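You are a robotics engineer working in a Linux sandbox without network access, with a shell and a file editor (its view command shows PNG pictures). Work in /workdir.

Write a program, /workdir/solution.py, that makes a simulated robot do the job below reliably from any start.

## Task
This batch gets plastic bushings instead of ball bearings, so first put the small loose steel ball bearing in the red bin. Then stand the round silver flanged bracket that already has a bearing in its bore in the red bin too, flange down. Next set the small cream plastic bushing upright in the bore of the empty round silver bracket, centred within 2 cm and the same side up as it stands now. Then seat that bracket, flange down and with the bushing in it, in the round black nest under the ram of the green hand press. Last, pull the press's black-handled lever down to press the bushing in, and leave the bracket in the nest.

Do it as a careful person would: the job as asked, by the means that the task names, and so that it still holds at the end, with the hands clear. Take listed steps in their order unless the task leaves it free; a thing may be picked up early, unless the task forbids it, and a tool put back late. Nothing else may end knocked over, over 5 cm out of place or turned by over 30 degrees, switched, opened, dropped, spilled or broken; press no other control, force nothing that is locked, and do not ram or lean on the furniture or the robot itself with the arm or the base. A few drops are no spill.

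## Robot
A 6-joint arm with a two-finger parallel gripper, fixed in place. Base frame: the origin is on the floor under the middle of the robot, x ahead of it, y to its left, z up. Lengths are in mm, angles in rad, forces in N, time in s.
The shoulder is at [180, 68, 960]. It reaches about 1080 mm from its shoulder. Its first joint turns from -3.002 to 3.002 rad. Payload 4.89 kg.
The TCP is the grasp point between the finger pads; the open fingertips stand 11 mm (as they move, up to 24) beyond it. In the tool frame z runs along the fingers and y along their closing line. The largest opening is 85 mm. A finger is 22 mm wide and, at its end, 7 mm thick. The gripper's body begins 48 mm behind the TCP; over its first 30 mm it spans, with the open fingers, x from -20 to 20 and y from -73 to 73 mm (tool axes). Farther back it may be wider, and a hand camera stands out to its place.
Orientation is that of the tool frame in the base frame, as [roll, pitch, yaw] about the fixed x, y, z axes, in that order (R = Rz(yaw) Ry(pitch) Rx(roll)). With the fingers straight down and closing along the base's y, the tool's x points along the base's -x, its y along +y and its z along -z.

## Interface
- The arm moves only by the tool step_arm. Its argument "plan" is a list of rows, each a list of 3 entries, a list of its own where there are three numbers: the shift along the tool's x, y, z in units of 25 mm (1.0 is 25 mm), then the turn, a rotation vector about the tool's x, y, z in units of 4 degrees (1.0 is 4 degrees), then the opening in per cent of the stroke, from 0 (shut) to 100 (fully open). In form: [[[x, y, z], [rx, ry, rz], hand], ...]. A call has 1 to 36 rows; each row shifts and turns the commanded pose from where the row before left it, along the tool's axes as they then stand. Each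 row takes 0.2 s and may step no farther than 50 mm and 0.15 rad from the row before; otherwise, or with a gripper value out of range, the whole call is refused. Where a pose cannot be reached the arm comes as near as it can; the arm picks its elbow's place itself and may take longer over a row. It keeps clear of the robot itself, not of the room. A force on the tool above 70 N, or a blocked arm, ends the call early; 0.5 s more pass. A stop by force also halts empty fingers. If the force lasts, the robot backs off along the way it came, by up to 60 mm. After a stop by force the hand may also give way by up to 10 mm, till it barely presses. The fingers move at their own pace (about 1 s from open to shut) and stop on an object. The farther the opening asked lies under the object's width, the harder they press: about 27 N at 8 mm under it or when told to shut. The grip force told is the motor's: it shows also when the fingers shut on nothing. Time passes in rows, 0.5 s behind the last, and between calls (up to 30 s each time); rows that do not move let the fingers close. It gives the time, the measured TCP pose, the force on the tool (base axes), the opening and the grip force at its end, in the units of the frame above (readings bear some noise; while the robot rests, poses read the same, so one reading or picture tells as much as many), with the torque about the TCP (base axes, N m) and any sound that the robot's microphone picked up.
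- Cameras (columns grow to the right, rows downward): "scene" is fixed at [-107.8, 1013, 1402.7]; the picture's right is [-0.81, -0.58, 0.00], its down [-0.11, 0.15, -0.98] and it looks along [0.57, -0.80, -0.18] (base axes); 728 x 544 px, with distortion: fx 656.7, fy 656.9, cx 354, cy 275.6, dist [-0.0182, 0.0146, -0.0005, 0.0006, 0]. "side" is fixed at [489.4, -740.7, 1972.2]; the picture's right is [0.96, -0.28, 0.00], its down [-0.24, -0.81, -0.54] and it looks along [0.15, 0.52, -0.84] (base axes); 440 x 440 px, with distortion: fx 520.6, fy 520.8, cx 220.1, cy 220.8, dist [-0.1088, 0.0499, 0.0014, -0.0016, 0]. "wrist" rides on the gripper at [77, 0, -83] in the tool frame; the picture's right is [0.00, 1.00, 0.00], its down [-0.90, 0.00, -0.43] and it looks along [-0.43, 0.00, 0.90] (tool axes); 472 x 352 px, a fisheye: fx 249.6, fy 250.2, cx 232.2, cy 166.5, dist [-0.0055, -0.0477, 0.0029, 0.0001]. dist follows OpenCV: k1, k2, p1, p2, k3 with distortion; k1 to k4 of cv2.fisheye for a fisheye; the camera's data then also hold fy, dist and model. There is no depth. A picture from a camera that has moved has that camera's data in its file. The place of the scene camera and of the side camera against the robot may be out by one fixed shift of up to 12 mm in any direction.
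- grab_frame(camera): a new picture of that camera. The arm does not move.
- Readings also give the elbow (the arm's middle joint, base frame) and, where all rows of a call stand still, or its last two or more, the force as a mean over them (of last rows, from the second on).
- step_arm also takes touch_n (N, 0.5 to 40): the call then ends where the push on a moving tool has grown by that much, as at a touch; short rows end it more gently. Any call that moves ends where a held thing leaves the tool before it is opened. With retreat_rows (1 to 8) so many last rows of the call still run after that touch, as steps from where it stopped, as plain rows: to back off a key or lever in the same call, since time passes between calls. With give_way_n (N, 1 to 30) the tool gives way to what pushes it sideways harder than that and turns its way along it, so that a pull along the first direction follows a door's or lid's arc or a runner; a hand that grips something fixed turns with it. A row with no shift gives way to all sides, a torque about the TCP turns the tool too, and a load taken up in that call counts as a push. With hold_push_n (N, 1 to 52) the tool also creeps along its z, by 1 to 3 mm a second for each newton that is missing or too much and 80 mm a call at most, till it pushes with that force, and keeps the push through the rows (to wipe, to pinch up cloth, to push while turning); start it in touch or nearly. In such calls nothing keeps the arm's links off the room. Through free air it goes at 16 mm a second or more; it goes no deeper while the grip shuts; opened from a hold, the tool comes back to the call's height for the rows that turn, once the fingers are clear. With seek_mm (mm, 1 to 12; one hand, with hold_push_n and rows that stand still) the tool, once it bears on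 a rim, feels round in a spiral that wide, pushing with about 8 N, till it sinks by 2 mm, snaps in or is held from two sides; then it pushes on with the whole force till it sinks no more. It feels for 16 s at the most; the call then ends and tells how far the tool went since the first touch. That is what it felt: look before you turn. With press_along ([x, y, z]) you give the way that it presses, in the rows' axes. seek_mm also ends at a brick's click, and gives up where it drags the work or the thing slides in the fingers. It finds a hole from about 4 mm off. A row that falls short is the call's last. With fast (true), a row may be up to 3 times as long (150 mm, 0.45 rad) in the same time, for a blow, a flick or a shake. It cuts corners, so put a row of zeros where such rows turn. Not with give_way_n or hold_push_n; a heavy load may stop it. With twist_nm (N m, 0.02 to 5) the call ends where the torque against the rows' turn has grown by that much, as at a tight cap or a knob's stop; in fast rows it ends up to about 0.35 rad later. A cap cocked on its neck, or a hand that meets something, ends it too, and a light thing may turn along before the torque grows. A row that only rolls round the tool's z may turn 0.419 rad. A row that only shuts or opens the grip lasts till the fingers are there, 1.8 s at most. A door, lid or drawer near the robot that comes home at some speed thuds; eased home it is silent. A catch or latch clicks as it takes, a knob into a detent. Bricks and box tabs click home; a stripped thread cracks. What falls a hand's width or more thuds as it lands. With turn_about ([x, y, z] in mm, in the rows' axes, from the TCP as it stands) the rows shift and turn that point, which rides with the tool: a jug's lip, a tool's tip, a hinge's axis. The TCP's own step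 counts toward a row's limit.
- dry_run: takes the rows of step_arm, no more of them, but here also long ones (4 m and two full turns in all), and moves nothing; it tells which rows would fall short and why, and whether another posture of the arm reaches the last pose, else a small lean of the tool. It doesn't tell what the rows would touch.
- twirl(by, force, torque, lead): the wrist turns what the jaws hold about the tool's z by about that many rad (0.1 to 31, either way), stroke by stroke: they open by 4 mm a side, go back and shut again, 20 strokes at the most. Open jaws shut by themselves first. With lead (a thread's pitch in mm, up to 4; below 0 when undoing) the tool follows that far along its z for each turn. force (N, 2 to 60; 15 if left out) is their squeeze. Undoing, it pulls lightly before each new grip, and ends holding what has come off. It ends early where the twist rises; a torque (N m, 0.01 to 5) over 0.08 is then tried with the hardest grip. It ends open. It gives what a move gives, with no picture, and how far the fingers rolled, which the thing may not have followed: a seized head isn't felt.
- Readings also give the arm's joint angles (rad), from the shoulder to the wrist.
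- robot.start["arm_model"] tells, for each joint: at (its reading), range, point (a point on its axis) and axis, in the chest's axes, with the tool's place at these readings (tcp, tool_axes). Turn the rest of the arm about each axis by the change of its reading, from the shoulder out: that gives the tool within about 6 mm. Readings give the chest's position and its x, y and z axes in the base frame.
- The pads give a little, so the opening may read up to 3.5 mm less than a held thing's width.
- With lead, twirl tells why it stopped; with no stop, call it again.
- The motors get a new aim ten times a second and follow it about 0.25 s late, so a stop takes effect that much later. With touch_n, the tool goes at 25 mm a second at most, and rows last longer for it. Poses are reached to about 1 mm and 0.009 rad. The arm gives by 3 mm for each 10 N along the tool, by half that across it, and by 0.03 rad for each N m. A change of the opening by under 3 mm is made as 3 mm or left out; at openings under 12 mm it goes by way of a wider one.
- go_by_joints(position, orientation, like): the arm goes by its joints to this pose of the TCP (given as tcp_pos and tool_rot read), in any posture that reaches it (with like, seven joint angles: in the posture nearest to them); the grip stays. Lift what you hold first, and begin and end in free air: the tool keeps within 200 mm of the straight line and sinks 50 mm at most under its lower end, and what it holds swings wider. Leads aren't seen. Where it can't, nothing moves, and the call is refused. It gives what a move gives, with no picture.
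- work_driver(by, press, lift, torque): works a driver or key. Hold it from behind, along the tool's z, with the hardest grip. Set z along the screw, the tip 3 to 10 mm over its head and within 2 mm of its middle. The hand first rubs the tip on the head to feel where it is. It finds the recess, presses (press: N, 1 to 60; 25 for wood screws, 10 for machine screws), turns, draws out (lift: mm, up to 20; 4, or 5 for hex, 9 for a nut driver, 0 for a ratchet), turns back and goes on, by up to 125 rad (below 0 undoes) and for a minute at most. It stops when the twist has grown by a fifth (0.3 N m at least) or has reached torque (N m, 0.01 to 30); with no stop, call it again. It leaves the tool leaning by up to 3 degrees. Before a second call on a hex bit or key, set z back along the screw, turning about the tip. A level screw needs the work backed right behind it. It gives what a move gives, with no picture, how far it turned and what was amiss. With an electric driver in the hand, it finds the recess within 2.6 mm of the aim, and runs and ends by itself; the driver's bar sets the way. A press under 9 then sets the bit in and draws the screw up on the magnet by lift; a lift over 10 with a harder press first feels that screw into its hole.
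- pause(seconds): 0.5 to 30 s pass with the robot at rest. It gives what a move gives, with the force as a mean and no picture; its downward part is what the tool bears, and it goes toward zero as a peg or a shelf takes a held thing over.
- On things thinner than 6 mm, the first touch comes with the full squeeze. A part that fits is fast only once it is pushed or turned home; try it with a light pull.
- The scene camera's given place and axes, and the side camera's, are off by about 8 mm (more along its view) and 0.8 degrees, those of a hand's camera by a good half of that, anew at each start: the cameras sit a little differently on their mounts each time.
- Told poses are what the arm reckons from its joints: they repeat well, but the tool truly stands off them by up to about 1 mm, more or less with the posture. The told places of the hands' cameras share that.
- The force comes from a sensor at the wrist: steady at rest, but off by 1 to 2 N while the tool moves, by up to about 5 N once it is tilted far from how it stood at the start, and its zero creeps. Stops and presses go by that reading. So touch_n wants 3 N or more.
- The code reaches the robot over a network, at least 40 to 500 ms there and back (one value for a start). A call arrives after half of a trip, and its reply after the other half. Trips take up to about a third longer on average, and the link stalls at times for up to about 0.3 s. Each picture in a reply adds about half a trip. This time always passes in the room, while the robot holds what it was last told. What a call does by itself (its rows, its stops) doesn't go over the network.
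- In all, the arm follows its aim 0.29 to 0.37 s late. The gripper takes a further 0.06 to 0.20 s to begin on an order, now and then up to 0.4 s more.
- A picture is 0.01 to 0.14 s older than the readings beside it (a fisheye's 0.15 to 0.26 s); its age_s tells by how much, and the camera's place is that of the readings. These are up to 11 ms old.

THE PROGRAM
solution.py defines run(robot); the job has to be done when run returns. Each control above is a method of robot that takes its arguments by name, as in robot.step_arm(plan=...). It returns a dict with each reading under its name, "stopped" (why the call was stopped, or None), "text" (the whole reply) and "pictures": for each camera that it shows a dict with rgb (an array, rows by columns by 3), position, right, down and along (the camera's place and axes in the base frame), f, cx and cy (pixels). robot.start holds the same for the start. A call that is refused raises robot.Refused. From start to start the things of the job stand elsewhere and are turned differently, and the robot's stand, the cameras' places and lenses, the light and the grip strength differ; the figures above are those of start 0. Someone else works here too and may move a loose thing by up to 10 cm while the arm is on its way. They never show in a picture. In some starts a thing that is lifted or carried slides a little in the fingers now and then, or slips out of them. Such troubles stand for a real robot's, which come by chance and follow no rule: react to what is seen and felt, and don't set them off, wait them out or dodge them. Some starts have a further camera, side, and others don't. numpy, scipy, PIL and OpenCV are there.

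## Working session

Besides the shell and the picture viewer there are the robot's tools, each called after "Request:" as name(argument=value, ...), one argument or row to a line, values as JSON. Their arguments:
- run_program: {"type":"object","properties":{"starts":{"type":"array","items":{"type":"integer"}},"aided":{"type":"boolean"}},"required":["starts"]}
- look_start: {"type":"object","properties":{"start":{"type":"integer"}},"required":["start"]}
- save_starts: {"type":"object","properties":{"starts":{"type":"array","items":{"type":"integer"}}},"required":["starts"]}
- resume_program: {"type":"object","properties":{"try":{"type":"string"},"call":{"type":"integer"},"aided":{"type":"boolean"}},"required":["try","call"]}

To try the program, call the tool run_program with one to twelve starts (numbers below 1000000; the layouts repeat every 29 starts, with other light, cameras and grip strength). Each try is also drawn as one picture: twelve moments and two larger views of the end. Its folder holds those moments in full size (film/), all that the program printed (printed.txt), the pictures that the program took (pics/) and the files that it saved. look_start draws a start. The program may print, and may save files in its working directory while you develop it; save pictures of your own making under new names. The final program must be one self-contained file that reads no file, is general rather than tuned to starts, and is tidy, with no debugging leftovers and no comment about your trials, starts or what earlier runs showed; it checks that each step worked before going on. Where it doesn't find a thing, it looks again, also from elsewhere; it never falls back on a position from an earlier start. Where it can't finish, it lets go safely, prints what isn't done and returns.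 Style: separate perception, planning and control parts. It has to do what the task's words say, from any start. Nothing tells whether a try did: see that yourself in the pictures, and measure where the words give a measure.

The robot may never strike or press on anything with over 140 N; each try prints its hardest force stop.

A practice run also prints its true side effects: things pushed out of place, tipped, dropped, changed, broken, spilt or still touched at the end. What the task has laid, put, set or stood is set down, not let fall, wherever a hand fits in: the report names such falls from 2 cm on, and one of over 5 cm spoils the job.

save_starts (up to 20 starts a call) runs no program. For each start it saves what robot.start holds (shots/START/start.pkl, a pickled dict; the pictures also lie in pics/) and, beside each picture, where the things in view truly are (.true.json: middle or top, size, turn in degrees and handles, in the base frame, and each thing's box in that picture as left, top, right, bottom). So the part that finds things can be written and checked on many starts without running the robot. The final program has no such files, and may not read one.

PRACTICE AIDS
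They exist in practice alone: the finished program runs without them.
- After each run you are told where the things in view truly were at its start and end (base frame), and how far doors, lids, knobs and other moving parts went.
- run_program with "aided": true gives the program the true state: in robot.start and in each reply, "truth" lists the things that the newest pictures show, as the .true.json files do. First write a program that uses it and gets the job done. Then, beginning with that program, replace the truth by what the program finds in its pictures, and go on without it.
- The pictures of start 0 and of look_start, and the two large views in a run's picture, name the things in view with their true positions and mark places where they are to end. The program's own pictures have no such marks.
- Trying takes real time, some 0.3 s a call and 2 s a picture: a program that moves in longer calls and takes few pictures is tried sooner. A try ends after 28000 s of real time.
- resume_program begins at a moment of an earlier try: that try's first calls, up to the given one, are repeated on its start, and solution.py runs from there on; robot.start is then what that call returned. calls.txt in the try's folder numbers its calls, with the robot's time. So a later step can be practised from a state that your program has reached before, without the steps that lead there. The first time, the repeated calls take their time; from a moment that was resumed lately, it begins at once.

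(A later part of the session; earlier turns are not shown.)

```bash
cd /workdir; cat src/d_control.py
```

```text
# ======================================================================================
# Control
# ======================================================================================

MAX_ROWS, ROW_SHIFT, ROW_TURN = 36, 25.0, 4 * DEG
TRAVEL_STRIDE, CARRY_STRIDE, GUARDED_STRIDE, FEELING_STRIDE = 38.0, 24.0, 5.0, 1.5
DEAD_BAND, DEAD_TURN = 1.2, 0.006      # how far the arm may rest from the pose it was told
GUARD_FORCE, TOUCH_FORCE, PRESS_FORCE = 7.0, 4.0, 26.0
CLOSE_LOOK, WIDE_LOOK, NEST_LOOK = 205.0, 330.0, 260.0
HANDLE_WIDTHS = (22.0, 33.0)
LEVER_FREE, LEVER_PRESSING, LEVER_END = 80, 86, 94      # degrees; the ram meets the bushing at 87
ATTEMPTS, MOST_LEADS = 8, 20


class Arm:
    """Drives the robot along paths, and keeps track of the pose that it was last told."""

    def __init__(self, robot):
        self.robot, self.reading = robot, robot.start
        self.told_position, self.told_axes = self.position, self.axes
        self.pose = make_pose(self.position, np.arctan2(-self.axes[1, 0], -self.axes[0, 0]))
        self.trail = self.pose[None]
        self.trim = np.zeros(3)
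        self.opening = self.width
        self.gripped = 0.0       # the width of the part in the fingers, for as long as they have it

    @property
    def position(self):
        return np.array(self.reading["tcp_pos"], float)

    @property
    def axes(self):
        return Rotation.from_euler("xyz", self.reading["tool_rot"]).as_matrix()

    @property
    def width(self):
        return self.reading["gripper_width"]

    def send(self, poses, **options):
        """One call of the robot, with a row for each pose. Tells why it was stopped, if it was."""
        rows, grip = [], float(np.clip(100 * self.opening / STROKE, 0, 100))
        position, axes = self.told_position, self.told_axes
        for target, turned in zip(poses[:, :3] + self.trim, tool_axes(poses)):
            turn = Rotation.from_matrix(axes.T @ turned).as_rotvec()
            shift = axes.T @ (target - position)
            rows.append([np.round(shift / ROW_SHIFT, 6).tolist(),
                         np.round(turn / ROW_TURN, 6).tolist(), grip])
            position, axes = target, turned
        try:
            self.reading = self.robot.step_arm(plan=rows, **options)
        except self.robot.Refused as refusal:
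            raise Trouble(f"a move was refused: {refusal}") from refusal
        if self.reading["stopped"]:
            self.take_stock(sample_path([self.pose, *poses], 2.0, 0.01))
        else:
            self.pose = poses[-1]
            self.reckon(position, axes)
        if self.width < self.gripped - 4 or "left the tool" in (self.reading["stopped"] or ""):
            self.gripped = 0.0
            raise Trouble("the fingers have lost their hold")
        return self.reading["stopped"]

    def reckon(self, position, axes):
        """Keep the told pose within the arm's dead band of the measured one."""
        slack = position - self.position
        twist = Rotation.from_matrix(self.axes.T @ axes).as_rotvec()
        band = DEAD_BAND + 0.3 * np.linalg.norm(self.reading["ft_force"])
        turn = DEAD_TURN + 0.03 * np.linalg.norm(self.reading["ft_torque"])
        self.told_position = self.position + unit(slack) * min(np.linalg.norm(slack), band)
        twist = unit(twist) * min(np.linalg.norm(twist), turn)
        self.told_axes = self.axes @ Rotation.from_rotvec(twist).as_matrix()

    def nearest(self, path):
        """The index of the pose on a path that the tool is nearest to."""
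        return int(np.argmin(np.linalg.norm(path[:, :3] - self.position, axis=1)
                             + 200 * np.linalg.norm(tool_axes(path) - self.axes, axis=(1, 2))))

    def take_stock(self, path):
        """After a stop, go on from where the tool got to."""
        self.told_position, self.told_axes, self.trim = self.position, self.axes, np.zeros(3)
        self.trail = path[:self.nearest(path) + 1]
        self.pose = make_pose(self.position, *self.trail[-1, 3:])

    def follow(self, corners, stride=TRAVEL_STRIDE, touch=None, smooth=False):
        """Move through the corners. With a touch force, tells whether a touch ended the move."""
        poses, corners = [self.pose], [self.pose, *corners]
        for start, end in zip(corners, corners[1:]):
            if np.abs(end - start).max() > 1e-6:
                poses.extend(sample_path([start, end], stride, 0.12)[1:])
                poses.extend([] if smooth else [end])
        poses = np.array([*poses, corners[-1]])
        options = {"touch_n": touch} if touch else {}
        for first in range(0, len(poses), MAX_ROWS):
            stopped = self.send(poses[first:first + MAX_ROWS], **options)
            if not stopped:
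                continue
            if touch and "as much as was asked" in stopped:
                return True
            self.send(self.trail[:-30:-4])
            raise Blocked(stopped)
        return False

    def approach(self, *corners):
        """Move slowly through what should be free air, and back if the hand meets something."""
        for corner in corners:
            start = self.pose
            if self.follow([corner], GUARDED_STRIDE, touch=GUARD_FORCE):
                self.follow([start], 2 * GUARDED_STRIDE)
                raise Trouble("the hand met something")

    def rise(self, height, stride=2 * GUARDED_STRIDE):
        self.follow([shifted(self.pose, height * UP)], stride)

    def settle(self):
        """Take up what the arm falls short of its pose, for the moves that follow."""
        for _ in range(2):
            miss = self.pose[:3] - self.position
            if np.linalg.norm(miss[:2]) > 0.3:
                self.trim = np.clip(self.trim + miss * [1, 1, 0], -2.0, 2.0)
                self.follow([])

    def set_opening(self, opening):
        if abs(opening - self.opening) > 1:
            self.opening = opening
            self.send(self.pose[None])

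    def shot(self):
        """A picture of the hand camera, taken when the arm has come to rest."""
        self.send(np.array([self.pose] * 2))
        picture = self.robot.grab_frame(camera="wrist")["pictures"]["wrist"]
        return Shot(picture, self.position, self.axes, self.width)


class Worker:
    """Moves about, looks for things, takes them and sets them down."""

    def __init__(self, robot):
        self.arm, self.scene = Arm(robot), Scene()
        self.planner = Planner(Kinematics(robot.start), self.scene)
        self.eyes = Eyes(self.scene)
        self.hold = None

    # ---- moving ----

    def load_spheres(self):
        return self.hold.spheres() if self.hold else np.zeros((0, 4))

    def spheres(self):
        return np.vstack([hand_spheres(self.arm.width), self.load_spheres()])

    def travel(self, goal):
        """Go to a pose by a free way. Returns the whole turns that its angles were changed by."""
        arm = self.arm
        *free, end = self.planner.way(arm.pose, goal, self.spheres(), bool(self.hold))
        arm.trim = np.zeros(3)
        arm.follow(free, CARRY_STRIDE if self.hold else TRAVEL_STRIDE)
        if np.abs(end - arm.pose).max() > 1e-6:
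            arm.approach(end)
        return end - goal

    def check_way_down(self, pose, without):
        """Make sure that nothing has come into the way since it was planned."""
        blocks = obstacles(self.scene, without)
        if (self.eyes.stray_red is not None
                or self.planner.room_along([self.arm.pose, pose], self.spheres(), blocks) < 1):
            raise Trouble("the way down is no longer free")

    # ---- looking ----

    def shot(self):
        return self.eyes.keep(self.arm.shot())

    def look(self):
        """Take a picture; each one also tells where the bin stands now."""
        view = self.eyes.view(self.shot(), self.load_spheres())
        self.eyes.watch_bin(view)
        return view

    def go_to_see(self, place, distance, slope=15 * DEG, turn=0.0):
        tilts = [self.hold.tilt] if self.hold else np.array([0, 15, 30, 45]) * DEG
        self.travel(self.planner.viewpoint(place, distance, self.spheres(), tilts, slope, turn))

    def scan(self, place, turn):
        """Look over a stretch of the bench. Returns places where parts may stand."""
        self.go_to_see(place, WIDE_LOOK, 20 * DEG, turn)
        return [sighting.foot for sighting in self.eyes.sightings(self.look(), place, 230)]

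    def inspect(self, place, expected=()):
        """Note which part stands at a place. Returns places near it where others may stand."""
        if place[2] > BIN_FLOOR_Z:
            self.go_to_see(place, NEST_LOOK, 40 * DEG)
        else:
            self.go_to_see(place, CLOSE_LOOK)
        view = self.look()
        self.eyes.identify(view, place, expected)
        if any(kind in self.scene.parts for kind in expected):
            return []
        return [sighting.foot for sighting in self.eyes.sightings(view, place, 115)]

    def search(self, wanted, leads, lookouts):
        """Follow up leads, and look over the bench for more, till one of the wanted parts is known."""
        parts, inspected = self.scene.parts, []
        while not any(kind in parts for kind in wanted):
            leads = [lead for lead in leads if all(np.linalg.norm(lead - place) > 15
                                                   for place in [*parts.values(), *inspected])]
            if not leads and not lookouts or len(inspected) > MOST_LEADS:
                raise NotFound(f"the {wanted[0].label} was not found")
            try:
                if leads:
                    inspected.append(leads[0])
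                    leads += self.inspect(leads[0])
                else:
                    leads = self.scan(*lookouts.pop(0))
            except OutOfReach:
                continue
        return leads

    def locate(self, *wanted):
        """Measure a part from close by, and search for it if it is not where it was."""
        parts, leads, lookouts = self.scene.parts, [], self.planner.lookouts()
        for last in [parts.pop(kind) for kind in wanted if kind in parts][:1]:
            leads = self.inspect(last, wanted)
            lookouts = [(last, 0.0), (last, 90 * DEG), *lookouts]
        self.search(wanted, leads, lookouts)

    def find_bin(self):
        """Where the place of the bin is in doubt, look at it from above."""
        for place, turn in self.planner.lookouts()[::2]:
            red = self.eyes.stray_red
            if self.scene.bin and red is None:
                return
            self.go_to_see(place if red is None else red, 280, 10 * DEG, turn)
            self.look()
        raise NotFound("the bin was not found")

    # ---- taking and setting down ----

    def take(self, kind, grasp):
        """Close in on a part, look at it again, grip it and lift it."""
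        arm, parts = self.arm, self.scene.parts
        if grasp is None:
            raise Trouble(f"the hand has no room to take the {kind.label}")
        hover = hover_height(grasp[4]) * UP
        arm.set_opening(kind.opening)
        grasp = grasp + self.travel(shifted(grasp, SAFE_HEIGHT * UP))
        arm.approach(shifted(grasp, hover))
        foot = self.eyes.measure(self.look(), kind)
        grasp, parts[kind] = shifted(grasp, foot - parts[kind]), foot
        self.check_way_down(grasp, without=(kind,))
        arm.follow([shifted(grasp, hover)], GUARDED_STRIDE)
        arm.approach(grasp)
        in_hand = arm.axes.T @ (foot - arm.position) * [1, 0, 1]
        arm.set_opening(0.0)
        if not kind.widths[0] <= arm.width <= kind.widths[1]:
            arm.set_opening(kind.opening)
            raise Trouble(f"the fingers missed the {kind.label}")
        self.hold, arm.gripped = Hold(kind, grasp[4], in_hand), arm.width
        del parts[kind]
        arm.rise(14, GUARDED_STRIDE)

    def feel_down(self, pose, start):
        """Lower the held part gently from a height over a pose; returns the height of the touch."""
        arm, near = self.arm, shifted(pose, start * UP)
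        touched = (arm.pose[2] > near[2] + 1 and arm.follow([near], GUARDED_STRIDE, GUARD_FORCE)
                   or arm.follow([shifted(pose, -7 * UP)], FEELING_STRIDE, TOUCH_FORCE))
        if not touched:
            raise Trouble("nothing was felt under the part")
        return arm.position[2] - pose[2]

    def feel_for_seat(self, pose, start, seated, step):
        """Lower the held part into a seat. Where it lands high, try around for a lower spot."""
        def height_at(spot):
            self.arm.rise(pose[2] + start - self.arm.pose[2], GUARDED_STRIDE)
            self.arm.follow([shifted(spot, start * UP)], GUARDED_STRIDE)
            self.arm.settle()
            return self.feel_down(spot, start)

        turns = pose[3] + np.array([0, 180, 90, 270, 45, 225, 135, 315]) * DEG
        spots, heights = [pose, *(shifted(pose, turn_z(turn) @ [step, 0, 0]) for turn in turns)], []
        for spot in spots:
            heights.append(height_at(spot))
            if heights[-1] <= seated or np.ptp(heights) > 4:
                break
        lowest = int(np.argmin(heights))
        return heights[-1] if lowest == len(heights) - 1 else height_at(spots[lowest])

    def let_go(self):
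        """Open the fingers, and note the part under where it was held."""
        arm, hold, self.hold = self.arm, self.hold, None
        foot = arm.position + arm.axes @ hold.in_hand
        foot[2] = resting_height(self.scene, foot)
        self.scene.parts[hold.kind], arm.gripped = foot, 0.0
        arm.set_opening(hold.kind.opening)

    def set_aside(self, pose=None):
        """Stand the held part on an open spot of the bench, or at a pose right below."""
        if pose is None:
            pose = self.planner.bench_place(self.hold, self.arm.pose)
            pose = pose + self.travel(shifted(pose, HOVER * UP))
        self.feel_down(pose, 12)
        self.let_go()
        self.arm.rise(SAFE_HEIGHT)

    def tend_slipped_part(self):
        """Open the fingers if the part has left them; if they still have its top, set it down."""
        arm, hold = self.arm, self.hold
        if not hold or arm.gripped:
            return
        arm.follow([])
        if arm.width < 8:
            self.let_go()
        else:
            arm.gripped = arm.width
            hold.in_hand -= arm.axes.T @ ((BOSS_HEIGHT - hold.kind.tip_height) * UP)
            self.set_aside(self.planner.place_below(hold, arm.pose))


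class Job(Worker):
    """The steps of the job. Each one checks its result and can be tried again."""

    def find_station(self):
        """Find the press, and with it the bench; then measure it from nearer and nearer."""
        arm, eyes, scene = self.arm, self.eyes, self.scene
        arm.set_opening(STROKE)
        if not scene.press:
            self.look_round()
        self.travel(self.planner.overview())
        eyes.press_shots = [self.shot()]
        press = scene.press
        scene.press, score = find_press(eyes.view(eyes.press_shots[0]), press.origin, 70, 4,
                                        press.yaw + np.arange(-7, 8) * DEG)
        if score < 0.5:
            scene.press = press
            raise Trouble("the press does not show well")
        for slope, turn in np.array([(40, 0), (35, -60)]) * DEG:
            self.go_to_see(scene.press.to_base([0, 0, NEST_Z]), NEST_LOOK + 10, slope, turn)
            eyes.press_shots.append(self.shot())
        eyes.measure_station()

    def look_round(self):
        """Look for the press from high up, turning the arm about its foot till it shows."""
        arm, foot = self.arm, self.planner.arm.base * [1, 1, 0]
        start, turned = arm.pose, 0
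        for turn in (0, 30, 60, 90, -30, -60, 0):
            arm.follow([make_pose(foot + turn_z(angle) @ (start[:3] - foot), start[3] + angle)
                        for angle in np.linspace(turned, turn, 9) * DEG], smooth=True)
            press, score = find_press(self.eyes.view(self.shot()), foot, 1150, 10,
                                      np.arange(0, 360, 5) * DEG)
            turned = turn
            if score > 0.55:
                self.scene.press = press
                return
        raise NotFound("the press was not found")

    def survey(self):
        """Find the bin and all four parts."""
        lookouts = self.planner.lookouts()
        leads = [lead for lookout in lookouts[:3] for lead in self.scan(*lookout)]
        self.find_bin()
        lookouts = lookouts[3:]
        for kind in KINDS:
            leads = self.search((kind,), leads, lookouts)
        self.eyes.measure_station()

    def put_in_bin(self, kind):
        arm, planner, scene = self.arm, self.planner, self.scene
        self.find_bin()
        if not self.hold:
            self.locate(kind)
            grasp = planner.grasp(kind, planner.bin_places)
            if grasp is None and in_bin(scene, scene.parts[kind]):
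                return
            self.take(kind, grasp)
        pose = planner.choose(*planner.bin_places(self.hold), arm.pose)
        if pose is None:
            self.set_aside()
            raise Trouble("the hand has no room in the bin")
        pose = pose + self.travel(shifted(pose, SAFE_HEIGHT * UP))
        self.look()
        if not self.eyes.bin_in_sight:
            self.eyes.stray_red = scene.bin.origin + BIN_RIM_Z * UP
        if not in_bin(scene, arm.position + arm.axes @ self.hold.in_hand):
            raise Trouble("the bin has moved")
        self.check_way_down(pose, without=())
        if self.feel_down(pose, 12) > 20:
            raise Trouble("something is in the way in the bin")
        self.let_go()
        arm.rise(SAFE_HEIGHT)
        self.locate(kind)
        if not in_bin(scene, scene.parts[kind]):
            raise Trouble(f"the {kind.label} is not in the bin")

    def fit_bushing(self):
        arm, planner, parts = self.arm, self.planner, self.scene.parts
        self.locate(EMPTY, FITTED)
        if FITTED in parts:
            parts.pop(BUSHING, None)
            return
        self.find_bin()
        if not self.hold:
            self.locate(BUSHING)
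            self.take(BUSHING, planner.grasp(BUSHING, planner.bore_places))
        pose = planner.choose(*planner.bore_places(self.hold), arm.pose)
        if pose is None:
            self.set_aside()
            raise Trouble("the hand has no room at the empty bracket")
        pose = pose + self.travel(shifted(pose, HOVER * UP))
        foot = self.eyes.measure(self.look(), EMPTY)
        pose, parts[EMPTY] = shifted(pose, foot - parts[EMPTY]), foot
        self.check_way_down(pose, without=(EMPTY,))
        arm.follow([shifted(pose, HOVER * UP)], GUARDED_STRIDE)
        arm.approach(shifted(pose, 17 * UP))
        if self.feel_for_seat(pose, 17, seated=5.0, step=1.3) > 5.0:
            raise Trouble("the bushing does not go into the bore")
        self.let_go()
        del parts[BUSHING]
        arm.rise(SAFE_HEIGHT)
        self.locate(EMPTY, FITTED)
        if FITTED not in parts:
            raise Trouble("the bushing is not in the bore")

    def bracket_in_nest(self):
        """Look at the bracket; tells whether it sits in the nest."""
        self.locate(FITTED, EMPTY)
        if FITTED not in self.scene.parts:
            raise Undone("the bushing has left the bracket")
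        return np.linalg.norm(self.scene.press.to_local(self.scene.parts[FITTED])[:2]) < 8

    def seat_bracket(self):
        arm, planner = self.arm, self.planner
        if not self.hold:
            if self.bracket_in_nest():
                return
            self.find_bin()
            grasp = planner.grasp(FITTED, tilts=[NEST_TILT])
            self.take(FITTED, planner.grasp(FITTED) if grasp is None else grasp)
        if self.hold.tilt != NEST_TILT:
            self.set_aside()
            raise Trouble("the bracket had to be moved to where the hand has room")
        poses = planner.nest_approach(self.hold)
        _, seated, away = poses + self.travel(poses[0])
        arm.approach(shifted(seated, NEST_HOVER * UP))
        self.feel_for_seat(seated, NEST_HOVER, seated=3.5, step=3.5)
        self.let_go()
        lifted = shifted(arm.pose, 9 * UP)
        arm.follow([lifted, backed_off(lifted, 25), away], GUARDED_STRIDE)
        if not self.bracket_in_nest():
            raise Trouble("the bracket is not in the nest")

    def pull_lever(self):
        arm, planner = self.arm, self.planner
        arc = planner.lever_arc(np.arange(LEVER_END + 1) * DEG, *planner.lever_grip())
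        arm.set_opening(HANDLE_OPENING)
        arc += self.travel(backed_off(arc[0], HANDLE_STANDOFF))
        standoff = arm.pose
        arm.approach(arc[0])
        try:
            arm.set_opening(0.0)
            self.check_handle()
            arm.follow(arc[4:LEVER_FREE + 1:4], CARRY_STRIDE, smooth=True)
            arm.follow(arc[LEVER_FREE + 1:], 2.5, touch=PRESS_FORCE, smooth=True)
            self.check_handle()
            if arm.nearest(arc) < LEVER_PRESSING:
                raise Trouble("the lever stopped short")
        finally:
            arm.follow([*arc[:arm.nearest(arc)][::-4], arc[0]], CARRY_STRIDE, smooth=True)
            arm.set_opening(HANDLE_OPENING)
            arm.follow([standoff], 2 * GUARDED_STRIDE)
        if not self.bracket_in_nest():
            raise Undone("the bracket has left the nest")

    def check_handle(self):
        if not HANDLE_WIDTHS[0] < self.arm.width < HANDLE_WIDTHS[1]:
            raise Trouble("the handle is not in the fingers")

    def recover(self, trouble, count):
        """Get ready to try a step again, with other choices each further time."""
        self.planner.padding += 7 * isinstance(trouble, Blocked)
        self.planner.variety = min(max(count - 1, 0), 3)

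    def withdraw(self):
        """Set down what is still held, and take the hand away from the work."""
        self.planner.padding = self.planner.variety = 0.0
        try:
            self.tend_slipped_part()
            if self.hold:
                self.set_aside()
            if self.scene.press:
                self.travel(self.planner.overview())
        except Trouble as trouble:
            print(f"The hand could not withdraw: {trouble}.")


def run(robot):
    job = Job(robot)
    steps = [("find the press", job.find_station),
             ("find the bin and the parts", job.survey),
             ("put the ball bearing in the bin", lambda: job.put_in_bin(BEARING)),
             ("stand the loaded bracket in the bin", lambda: job.put_in_bin(LOADED)),
             ("set the bushing in the empty bracket", job.fit_bushing),
             ("seat the bracket in the nest", job.seat_bracket),
             ("press the bushing in", job.pull_lever)]
    done, troubles = 0, [0] * len(steps)
    while done < len(steps) and max(troubles) < ATTEMPTS:
        name, step = steps[done]
        try:
            job.tend_slipped_part()
            step()
            done += 1
            job.planner.padding = job.planner.variety = 0.0
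        except Trouble as trouble:
            print(f"Trying to {name}: {trouble}.")
            troubles[done] += trouble.attempts_used
            job.recover(trouble, troubles[done])
            done -= isinstance(trouble, Undone)
    job.withdraw()
    left = "; ".join(name for name, _ in steps[done:])
    print(f"Not done: {left}." if left else "The job is done.")
```

```bash
cd /workdir; cat src/z_dev.py; cat src/z_drop.py; cat tl.py; cat t_lie.py; cat t_drop.py; cat ed.py
```

```text
import pickle, sys
NAMES=dict(zip((*KINDS,FITTED),('ball bearing','loaded bearing bracket','drive coupling','bearing bracket','bearing bracket')))
TRUTH={}; LOG=[]; NPIC=[0]; JOB=[]; NOTES=[]
def say(*a): NOTES.append(' '.join(map(str,(len(LOG),*a))))
def note(r):
    seen=set()
    for t in r.get('truth',[]):
        n=t['name']+('_top' if 'top' in t else '')
        if n in seen or ('moves' in t and 'ball' in n): n+='_2'
        seen.add(n); TRUTH[n]=t
def stack():
    f=sys._getframe(2); out=[]
    while f and f.f_code.co_name!='run':
        if f.f_code.co_name[0]!='<': out.append(f.f_code.co_name)
        f=f.f_back
    return '/'.join(out[::-1])
class Spy:
    def __init__(s,r): s.r=r; s.start=r.start; s.Refused=r.Refused; note(r.start); pickle.dump(r.start,open('start.pkl','wb'))
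    def step_arm(s,**k):
        r=s.r.step_arm(**k); note(r); LOG.append(({**{a:b for a,b in r.items() if a not in('text','pictures')},'where':stack()},len(k['plan']),k.get('touch_n')))
        if r['stopped'] and 'as much as' not in r['stopped']: say('STOP',stack(),r['stopped'][:60],r['tcp_pos'])
        return r
    def grab_frame(s,**k):
        r=s.r.grab_frame(**k); note(r); j=JOB[0]; a=j.arm
        pickle.dump(dict(pic=r['pictures']['wrist'],position=a.position,axes=a.axes,width=a.width,tag=stack(),truth=dict(TRUTH),call=len(LOG),held=j.load_spheres(),used=j.eyes.mount,
             now=[t['name'] for t in r.get('truth',[])]),open('p%02d.pkl'%NPIC[0],'wb')); NPIC[0]+=1
        return r
def miss(kind,foot):
    t=TRUTH.get(NAMES[kind]); return None if not t else np.round(foot[:2]-t['centre'][:2],1).tolist()+([('TILT',t['tilt'])] if t['tilt']>3 else [])
def hook(cls,name,after):
    f=getattr(cls,name)
    def g(s,*a,**k):
        r=f(s,*a,**k); after(s,r,*a); return r
    g.__code__=g.__code__.replace(co_name='<hook>'); setattr(cls,name,g)
hook(Worker,'__init__',lambda s,r,*a:JOB.append(s))
hook(Eyes,'sightings',lambda s,r,v,p,reach:say('p%d'%(NPIC[0]-1),'sight',reach,[(x.kind().label[:3],round(x.score,2),miss(x.kind(),x.foot),np.round(list(x.evidence.values()),1).tolist()[-2:] if reach<30 else '') for x in r]))
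hook(Worker,'feel_down',lambda s,r,*a:say('touch',s.hold.kind.label,round(r,1)))
hook(Worker,'take',lambda s,r,k,g:say('took',k.label,s.arm.width,'tilt',round(g[4]/DEG)))
def _st(s,r):
    n=TRUTH.get('line press nest_top')
    say('press',s.scene.press,n and (np.round(s.scene.press.origin[:2]-n['top'][:2],1),round(wrap(s.scene.press.yaw-(n['yaw']+90)*DEG)/DEG,2)),'mount',np.round(s.mount[:3],1),np.round(s.mount[3:]/DEG,2),'tape',s.scene.tape and s.scene.press.to_local(s.scene.tape.origin).round())
hook(Eyes,'measure_station',_st)
hook(Job,'recover',lambda s,r,t,c:say('TROUBLE',t))
hook(Job,'check_handle',lambda s,r:say('handle',s.arm.width,s.arm.reading['ft_force'],TRUTH.get('line press lever',{}).get('now')))
_run=run
def run(robot):
    try: _run(Spy(robot))
    finally: pickle.dump(LOG,open('log.pkl','wb')); open('notes.txt','w').write('\n'.join(NOTES)+'\n')
def _run(robot):
    job=Job(robot); arm,pl,sc=job.arm,job.planner,job.scene
    rng=np.random.default_rng(int(abs(robot.start['pictures']['wrist']['f'])*1e4))
    job.find_station(); job.survey()
    FALL=Kind('fallen',30.,50.,(0,0),40,5)
    def true(k): return np.array(TRUTH[NAMES[k]]['centre'],float)
    for kind in (LOADED,BUSHING,EMPTY):
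        try:
            job.find_bin(); job.locate(kind)
            g=pl.grasp(kind,tilts=[NEST_TILT]) if kind is EMPTY else None
            job.take(kind,pl.grasp(kind) if g is None else g)
            where=rng.choice({LOADED:['bin','bin','bench'],BUSHING:['bench'],EMPTY:['press','press','bench']}[kind])
            for n in range(200):
                if where=='bin': spot=sc.bin.to_base([rng.uniform(-70,70),rng.uniform(-45,45),rng.uniform(850,880)])
                elif where=='press': spot=sc.press.to_base([rng.uniform(-50,30),rng.uniform(35,85),rng.uniform(835,850)])
                else: spot=pl.bench_place(job.hold,arm.pose)[:3]*[1,1,0]+[*rng.uniform(-15,15,2),rng.uniform(795,830)]
                turn=rng.uniform(60,110)*rng.choice([-1,1]) if where!='press' else rng.uniform(-10,10)
                pose=make_pose(spot,rng.uniform(-np.pi,np.pi),job.hold.tilt+turn*DEG)
                if pl.room(pose,job.spheres(),obstacles(sc),floor=0.)[0]>12 and abs(pose[4])<80*DEG:
                    try: job.travel(pose); break
                    except OutOfReach: pass
            else: job.set_aside(); continue
            job.let_go(); arm.set_opening(60); place=sc.parts.pop(kind); key=Kind(kind.label+'f',30.,50.,(0,0),40,5); sc.parts[key]=place
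            arm.follow([backed_off(arm.pose,20)])
            job.go_to_see(place,260,30*DEG); job.look()
            place=true(kind); place[2]=resting_height(sc,place); sc.parts[key]=place
            say('DROP',kind.label,where,TRUTH[NAMES[kind]]); print(kind.label,where,TRUTH[NAMES[kind]]['tilt'],TRUTH[NAMES[kind]]['centre'])
            for d,slope,turn in ((205,15,0),(190,30,-100),(190,30,20),(190,30,140),(150,15,0)):
                try: job.go_to_see(place,d,slope*DEG,turn*DEG); job.look(); say('VIEW',NPIC[0]-1,kind.label)
                except OutOfReach: say('no view',d,turn)
        except Trouble as t:
            print(kind.label,t); job.tend_slipped_part()
PROFILES = {BUSHING: ((10.2, 0, 6), (8.7, 6, 16)), EMPTY: ((24, 0, 4), (14.7, 4, 16), (11, 16, 16)),
            LOADED: ((24, 0, 4), (14.7, 4, 16), (11, 16, 22))}
LEANS = {BUSHING: (0, 45, 90, 180), EMPTY: (0, 12, 24, 36, 50, 100, 112, 125, 140, 160, 180)}
LEANS[LOADED] = LEANS[EMPTY]
W_IN = 0.6

def resting_poses(kind):
    turns = [(bearing, lean) for lean in LEANS[kind]
             for bearing in np.linspace(0, 360, 1 + int(23.5 * np.sin(lean * DEG) ** 0.7+.5) if 0<lean<180 else 1, endpoint=False)]
    axes = Rotation.from_euler("ZY", turns, degrees=True).as_matrix()
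    angles = np.arange(32) * np.pi / 16
    ring = np.column_stack([np.cos(angles), np.sin(angles), np.zeros(32)])
    rims = np.array([[ring * radius + height * UP for height in ends] for radius, *ends in PROFILES[kind]])
    rims = np.einsum("aij,cepj->acepi", axes, rims)
    feet = -rims[..., 2].min((1, 2, 3))[:, None] * UP
    return axes[:, :, 2], feet, rims + feet[:, None, None, None]

def outline(rims, axis, eye, level, step, half):
    flat = (eye + (rims - eye) * (level - eye[2]) / (rims[..., 2:] - eye[2]))[..., :2]
    pixels = np.round((flat / step + half) * 16).astype(np.int32)
    facing = int(axis @ (eye - rims[0].mean((0, 1))) > 0)
    drawing, whole = np.zeros((2, 2 * half + 1, 2 * half + 1), np.uint8)
    for index, ends in list(enumerate(pixels))[::2 * facing - 1]:
        hull = cv2.convexHull(ends.reshape(-1, 2))
        cv2.fillConvexPoly(whole, hull, 255, cv2.LINE_AA, 4)
        cv2.fillConvexPoly(drawing, hull, 127, cv2.LINE_AA, 4)
        cv2.fillConvexPoly(drawing, cv2.convexHull(ends[facing]), 254, cv2.LINE_AA, 4)
    out = 0
    for im, w in ((whole/255., 1 - W_IN), (drawing/127., W_IN)):
        gy, gx = np.gradient(cv2.GaussianBlur(im, (0, 0), 0.8))
        g = gx + 1j * gy
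        out = out + w * g ** 2 / (np.abs(g) + 1e-6) * np.minimum(1, 0.35/(np.abs(g)+1e-6))
    return out, whole/255., drawing

def lie_scores(view, kind, middle, reach, lifts=(0,)):
    axes, feet, rims = resting_poses(kind)
    step = max(kind.radius / 24, 0.6)
    half = int(1.9 * kind.radius / step); level = 0.6 * kind.radius
    out = []
    for lift in lifts:
        grid = level_grid(middle + (level + lift) * UP, reach + half * step + 1, step)
        light, edges, clear = view.edges(grid, step)
        n = len(grid) - 2 * half
        sc = np.zeros((len(axes), n, n), np.float32)
        E = np.dstack([edges.real, edges.imag]).astype(np.float32)
        for i in range(len(axes)):
            T, whole, _ = outline(rims[i], axes[i], view.position - middle - lift * UP, level, step, half)
            sc[i] = cv2.matchTemplate(E, np.dstack([T.real, T.imag]).astype(np.float32), cv2.TM_CCORR) / np.sqrt(np.abs(T).sum() * 2 * np.pi * kind.radius / step)
        out.append(sc)
    return np.array(out), axes, feet, grid[half:-half, half:-half] * [1, 1, 0] + middle[2] * UP
from t_drop import *
import pd
exec(open('tl.py').read())
def evaluate(c,views,lifts=(0,),show=None):
    k=c['kind']; s0=c['S'][0]; sc=tscene(s0); P=np.array(c['t']['centre'],float); mid=P*[1,1,0]+resting_height(sc,P)*UP+[3,-2,0]
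    V=[view(c['S'][i]) for i in views if i<len(c['S'])]
    R=[lie_scores(v,k,mid,18,lifts) for v in V]; S=np.mean([r[0] for r in R],0); _,axes,feet,grid=R[0]
    l,a,y,x=np.unravel_index(S.argmax(),S.shape); lean=np.degrees(np.arccos(axes[:,2])).round(); best=S.max((0,2,3))
    foot=grid[y,x]+feet[a]+lifts[l]*UP; cen=foot+axes[a]*8
    groups={'up':lean<1,'down':lean>179,'lean':(lean>1)&(lean<60),'side':(lean>60)&(lean<179)}
    opp=axes@axes[a]<0.3
    print(c['run'][9:],k.label[:5],'true',c['t']['tilt'],'got',lean[a],'brg',round(np.degrees(np.arctan2(axes[a,1],axes[a,0]))),'lift',lifts[l],'err',(cen-P).round(),'score %.2f'%S.max(),{g:round(float(best[m].max()),2) for g,m in groups.items()},'far %.2f'%best[opp].max(),'single',[round(float(r[0].max()),2) for r in R])
    if show is not None:
        rims=resting_poses(k)[2][a]+grid[y,x]+lifts[l]*UP; row=[]
        for i,v in zip(views,V):
            half=22 if k is BUSHING else 42; im=np.ascontiguousarray(crop(c['S'][i],P,half,130)); uv=v.project(P); r=half*v.focal[0]/np.linalg.norm(P-v.position)
            for q in (v.project(rims[0].reshape(-1,3))-uv+r)*65/r: im[int(np.clip(q[1],0,129)),int(np.clip(q[0],0,129))]=(0,0,255) if k is BUSHING else (255,255,0)
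            row.append(im)
        show.append(np.hstack(row+[row[0]*0]*(len(views)-len(row))))
if __name__=='__main__':
    D=drops(); show=[]; t=time.time()
    for c in sorted(D,key=lambda c:c['kind'].label):
        if c['run']=='017_start138' and c['kind'] is BUSHING: continue
        evaluate(c,(1,2,3),(0,),show)
    print(time.time()-t)
    while len(show)%3: show.append(show[0]*0)
    h=len(show)//3; cv2.imwrite('v/a.png',np.hstack([np.vstack(show[i*h:(i+1)*h]) for i in range(3)])[:,:,::-1])
from t_set import *
import re
LAB={k.label:k for k in KINDS}
def drops(pat='017*'):
    out=[]
    for d in sorted(glob.glob('runs/'+pat)):
        cur=None
        for l in open(d+'/notes.txt'):
            w=l.split()
            if len(w)>1 and w[1]=='DROP': cur=dict(run=d[5:],kind=LAB[' '.join(w[2:4]) if w[2]!='bushing' else 'bushing'],S=[]); out.append(cur)
            if len(w)>1 and w[1]=='VIEW':
                s=pickle.load(open(f'{d}/p%02d.pkl'%int(w[2]),'rb')); s['mount']=s['used']; cur['S'].append(s)
    for c in out: c['t']=c['S'][-1]['truth'][NAMES[c['kind']]]
    return out
if __name__=='__main__':
    D=drops(); 
    for name,sel in (('a',[c for c in D if c['kind'] is BUSHING]),('b',[c for c in D if c['kind'] is not BUSHING and c['t']['tilt']>5])):
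        rows=[]
        for c in sel:
            print(c['run'],c['kind'].label,c['t']['tilt'],[s['truth'][NAMES[c['kind']]]['centre'] for s in c['S']][::2],[round(np.linalg.norm(view(s).position-c['t']['centre'])) for s in c['S']])
            ims=[crop(s,np.array(s['truth'][NAMES[c['kind']]]['centre']),22 if name=='a' else 42,130) for s in c['S']]
            rows.append(np.hstack(ims+[ims[0]*0]*(5-len(ims))))
        if len(rows)%2: rows.append(rows[0]*0)
        h=len(rows)//2; cv2.imwrite(f'v/{name}.png',np.hstack([np.vstack(rows[:h]),np.vstack(rows[h:])])[:,:,::-1])
A,B,C,D,Z='src/a_geometry.py','src/b_perception.py','src/c_planning.py','src/d_control.py','src/z_dev.py'
def sub(f,a,b):
    s=open(f).read(); assert s.count(a)==1,(f,a,s.count(a)); open(f,'w').write(s.replace(a,b))
def between(f,a,b,new):
    """replace from the start of a up to (not including) b"""
    s=open(f).read(); assert s.count(a)==1,(f,a,s.count(a)); i=s.index(a); j=s.index(b,i+1); open(f,'w').write(s[:i]+new+s[j:])
```

```bash
cd /workdir; cat t_set.py pd.py; cat runs/017_start135/notes.txt | cut -c1-220 | head -40; ls runs | tail -30; python t_drop.py
```

```text
"""Cache of close looks with truth (runs with dev logs)."""
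from pd import *
def cases(pattern=('012','013','015')):
    out=[]
    for run in RUNS:
        if not run.startswith(pattern): continue
        fs=sorted(glob.glob(f'runs/{run}/p[0-9]*.pkl'),key=lambda f:(len(f),f))[:60]
        S=[pickle.load(open(f,'rb')) for f in fs]
        for i,s in enumerate(S):
            if i<4 or 'line press nest_top' not in s['truth']: continue
            s['mount']=s['used']; s['run']=run; s['i']=i; out.append(s)
    return out
def tscene(s):
    sc=Scene(); n=s['truth']['line press nest_top']; sc.press=Frame(*n['top'][:2],(n['yaw']+90)*DEG); sc.bin=tbin(s); return sc
def truths(s):
    T={}
    for k in KINDS:
        t=s['truth'].get(NAMES[k])
        if t is not None and t['tilt']<4 and NAMES[k] in s['now']: T[k]=foot(s,k)
    if BUSHING in T and EMPTY in T and np.linalg.norm((T[BUSHING]-T[EMPTY])[:2])<4 and T[BUSHING][2]-T[EMPTY][2]<8: T[FITTED]=T.pop(EMPTY); del T[BUSHING]
    return T
import glob,pickle,sys,os,time,dev
for f in ('a_geometry','b_perception','c_planning'): exec(compile(open(f'src/{f}.py').read(),f,'exec'))
np.set_printoptions(suppress=True,precision=2,linewidth=170)
NAMES=dict(zip(KINDS,('ball bearing','loaded bearing bracket','drive coupling','bearing bracket')))
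RUNS=sorted(os.path.dirname(f)[5:] for f in glob.glob('runs/*/p05.pkl'))
_c={}
def shots(run):
    if run not in _c:
        S=[pickle.load(open(f,'rb')) for f in sorted(glob.glob(f'runs/{run}/p[0-9]*.pkl'),key=lambda f:(len(f),f))[:140]]
        op=[shot(s) for s in S[:6] if s['width']>84]; m,q=find_mount(op)
        for s in S: s['mount']=m; s['q']=q; s['run']=run
        _c[run]=S
    return _c[run]
def shot(s): return Shot(s['pic'],s['position'],s['axes'],s['width'])
def view(s): return View(shot(s),s['mount'],s.get('held',()))
def startview(i):
    s=dev.load(i); return View(Shot(s['pictures']['wrist'],np.array(s['tcp_pos']),Rotation.from_euler('xyz',s['tool_rot']).as_matrix(),85.),np.zeros(6))
def startpress(i): R,o=dev.frame(i); return Frame(o[0],o[1],np.arctan2(R[1,0],R[0,0]))
def foot(s,k):
    t=s['truth'].get(NAMES[k]); return None if t is None else np.array([*t['centre'][:2],t['foot_top_z'][0]],float)
def tpress(s): n=s['truth'].get('line press nest_top') or shots(s['run'])[3]['truth']['line press nest_top']; return Frame(*n['top'][:2],(n['yaw']+90)*DEG)
def tbin(s): b=s['truth']['red reject bin']; return Frame(*b['centre'][:2],b['yaw']*DEG)
def crop(s,P,half=32,size=150):
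    v=view(s); uv=v.project(P); r=half*v.focal[0]/np.linalg.norm(P-v.position)
    M=np.array([[2*r/size,0,uv[0]-r],[0,2*r/size,uv[1]-r]]); return dev.gam(cv2.warpAffine(s['pic']['rgb'],M,(size,size),flags=cv2.INTER_CUBIC|cv2.WARP_INVERSE_MAP),.8)
8 press Frame(x=np.float64(789.918215399654), y=np.float64(-379.2616274852887), yaw=np.float64(-0.0006849011392055348)) (array([-0.1,  0.7]), np.float64(-0.04)) mount [ 2.2  0.5 -0.2] [-0.27  0.33  0.34] tape [  11. -214
10 p4 sight 230 [('emp', 0.56, [0.5, 1.5], ''), ('emp', 0.53, [-54.7, -172.7], '')]
12 p5 sight 230 [('emp', 0.56, [0.5, 0.1], ''), ('bal', 0.55, [0.6, -0.0], ''), ('emp', 0.28, [109.9, -72.1], ''), ('bus', 0.28, [-33.6, -324.9], ''), ('bus', 0.28, [-10.0, -342.8], '')]
14 p6 sight 230 [('bus', 0.58, [-1.8, 2.3], '')]
18 p8 sight 20 [('emp', 0.66, [0.5, 0.2], [-0.0, -2.1])]
18 p8 sight 115 [('emp', 0.68, [0.5, 0.2], '')]
20 p9 sight 20 [('loa', 0.59, [0.4, 0.1], [1.7, -5.3])]
20 p9 sight 115 [('loa', 0.61, [0.4, 0.1], '')]
22 p10 sight 20 [('bal', 0.65, [0.0, 0.0], [2.5999999046325684, 0.0])]
22 p10 sight 115 [('bal', 0.65, [0.0, 0.1], '')]
24 p11 sight 20 []
24 p11 sight 115 [('bus', 0.4, [69.7, -302.8], '')]
26 p12 sight 20 []
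26 p12 sight 115 []
28 p13 sight 20 []
28 p13 sight 115 []
30 p14 sight 20 [('bus', 0.7, [-0.5, 0.5], [0.5, 2.799999952316284])]
30 p14 sight 115 [('bus', 0.71, [-0.5, 0.5], '')]
30 press Frame(x=np.float64(789.7759348359218), y=np.float64(-378.97781852572774), yaw=np.float64(-0.00021201575783680418)) (array([-0.2,  1. ]), np.float64(-0.01)) mount [ 2.2  0.6 -0.2] [-0.19  0.34  0.32] tape [  10. 
32 p15 sight 20 [('loa', 0.62, [0.1, 0.1], [1.9, -5.5])]
36 p16 sight 12 [('loa', 0.6, [0.3, 0.2], [1.8, -6.5])]
40 p18 sight 20 [('bus', 0.66, [-0.4, -0.2], [0.30000001192092896, 2.700000047683716])]
44 p19 sight 12 [('bus', 0.57, [-1.5, 0.9], [0.20000000298023224, 2.299999952316284])]
48 took bushing 19.2 tilt 15
55 DROP bushing bench {'name': 'drive coupling', 'centre': [876.0, 142.0, 759.0], 'size': [20.0, 20.0, 16.0], 'yaw': -111.0, 'tilt': 90, 'foot_top_z': [746.0, 772.0]}
57 VIEW 21 bushing
59 VIEW 22 bushing
61 VIEW 23 bushing
63 VIEW 24 bushing
65 VIEW 25 bushing
67 p26 sight 20 [('emp', 0.66, [0.2, 0.2], [-0.2, -2.1])]
71 p27 sight 12 [('emp', 0.52, [-0.3, 0.2], [-0.2, -1.8])]
75 took empty bracket 28.8 tilt 45
82 DROP empty bracket press {'name': 'bearing bracket', 'centre': [738.0, -329.0, 793.0], 'size': [48.0, 46.0, 16.0], 'yaw': 44.0, 'tilt': 0, 'foot_top_z': [785.0, 801.0]}
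84 VIEW 29 empty bracket
86 VIEW 30 empty bracket
88 VIEW 31 empty bracket
91 VIEW 32 empty bracket
94 VIEW 33 empty bracket
014_start111
015_start106
015_start112
015_start113
015_start114
015_start115
015_start116
015_start117
015_start118
015_start119
015_start120
015_start121
015_start122
016_start106
017_start130
017_start131
017_start132
017_start133
017_start134
017_start135
017_start136
017_start137
017_start138
017_start139
017_start140
017_start142
sol_012.py
sol_013.py
sol_014.py
sol_015.py
017_start134 bushing 90 [[751.0, 172.0, 759.0], [751.0, 172.0, 759.0], [751.0, 172.0, 759.0]] [202, 188, 188, 188, 147]
017_start135 bushing 90 [[876.0, 142.0, 759.0], [876.0, 142.0, 759.0], [876.0, 142.0, 759.0]] [196, 182, 181, 182, 141]
017_start136 bushing 90 [[702.0, 178.0, 759.0], [702.0, 178.0, 759.0], [702.0, 178.0, 759.0]] [195, 181, 180, 180, 141]
017_start137 bushing 90 [[777.0, 246.0, 759.0], [777.0, 246.0, 759.0], [777.0, 246.0, 759.0]] [198, 184, 184, 184, 144]
017_start138 bushing 90 [[732.0, 7.0, 759.0], [794.0, -40.0, 759.0], [794.0, -40.0, 759.0]] [226, 211, 214, 163, 175]
017_start139 bushing 180 [[422.0, 601.0, 758.0], [422.0, 601.0, 758.0], [422.0, 601.0, 758.0]] [196, 182, 182, 182, 141]
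017_start140 bushing 180 [[365.0, 664.0, 758.0], [365.0, 664.0, 758.0], [365.0, 664.0, 758.0]] [197, 182, 182, 183, 143]
017_start142 bushing 90 [[780.0, 182.0, 759.0], [780.0, 182.0, 759.0], [780.0, 182.0, 759.0]] [194, 179, 179, 179, 140]
017_start131 loaded bracket 164 [[0.0, 678.0, 771.0], [0.0, 678.0, 771.0], [0.0, 678.0, 771.0]] [196, 181, 181, 181, 140]
017_start133 loaded bracket 180 [[906.0, -64.0, 768.0], [906.0, -64.0, 768.0], [906.0, -64.0, 768.0]] [192, 178, 178, 179, 138]
017_start136 loaded bracket 124 [[880.0, -61.0, 771.0], [880.0, -61.0, 771.0], [880.0, -61.0, 771.0]] [187, 174, 172, 173, 132]
017_start137 loaded bracket 124 [[858.0, -23.0, 771.0], [858.0, -23.0, 771.0], [858.0, -23.0, 771.0]] [190, 177, 177, 177, 136]
017_start138 loaded bracket 180 [[891.0, 0.0, 768.0], [891.0, 0.0, 768.0], [891.0, 0.0, 768.0]] [189, 175, 174, 176, 135]
017_start138 empty bracket 180 [[736.0, -277.0, 758.0], [736.0, -277.0, 758.0], [736.0, -277.0, 758.0]] [197, 182, 182, 182, 142]
017_start139 loaded bracket 124 [[702.0, 639.0, 771.0], [702.0, 639.0, 771.0], [702.0, 639.0, 771.0]] [187, 173, 174, 173, 132]
017_start140 loaded bracket 141 [[722.0, 556.0, 772.0], [722.0, 556.0, 772.0], [722.0, 556.0, 772.0]] [187, 173, 174, 173, 132]
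017_start140 empty bracket 180 [[699.0, 337.0, 758.0], [699.0, 337.0, 758.0], [699.0, 337.0, 758.0]] [198, 183, 182, 184, 144]
017_start142 loaded bracket 180 [[914.0, -105.0, 768.0], [914.0, -105.0, 768.0], [914.0, -105.0, 768.0]] [189, 175, 174, 176, 135]
```

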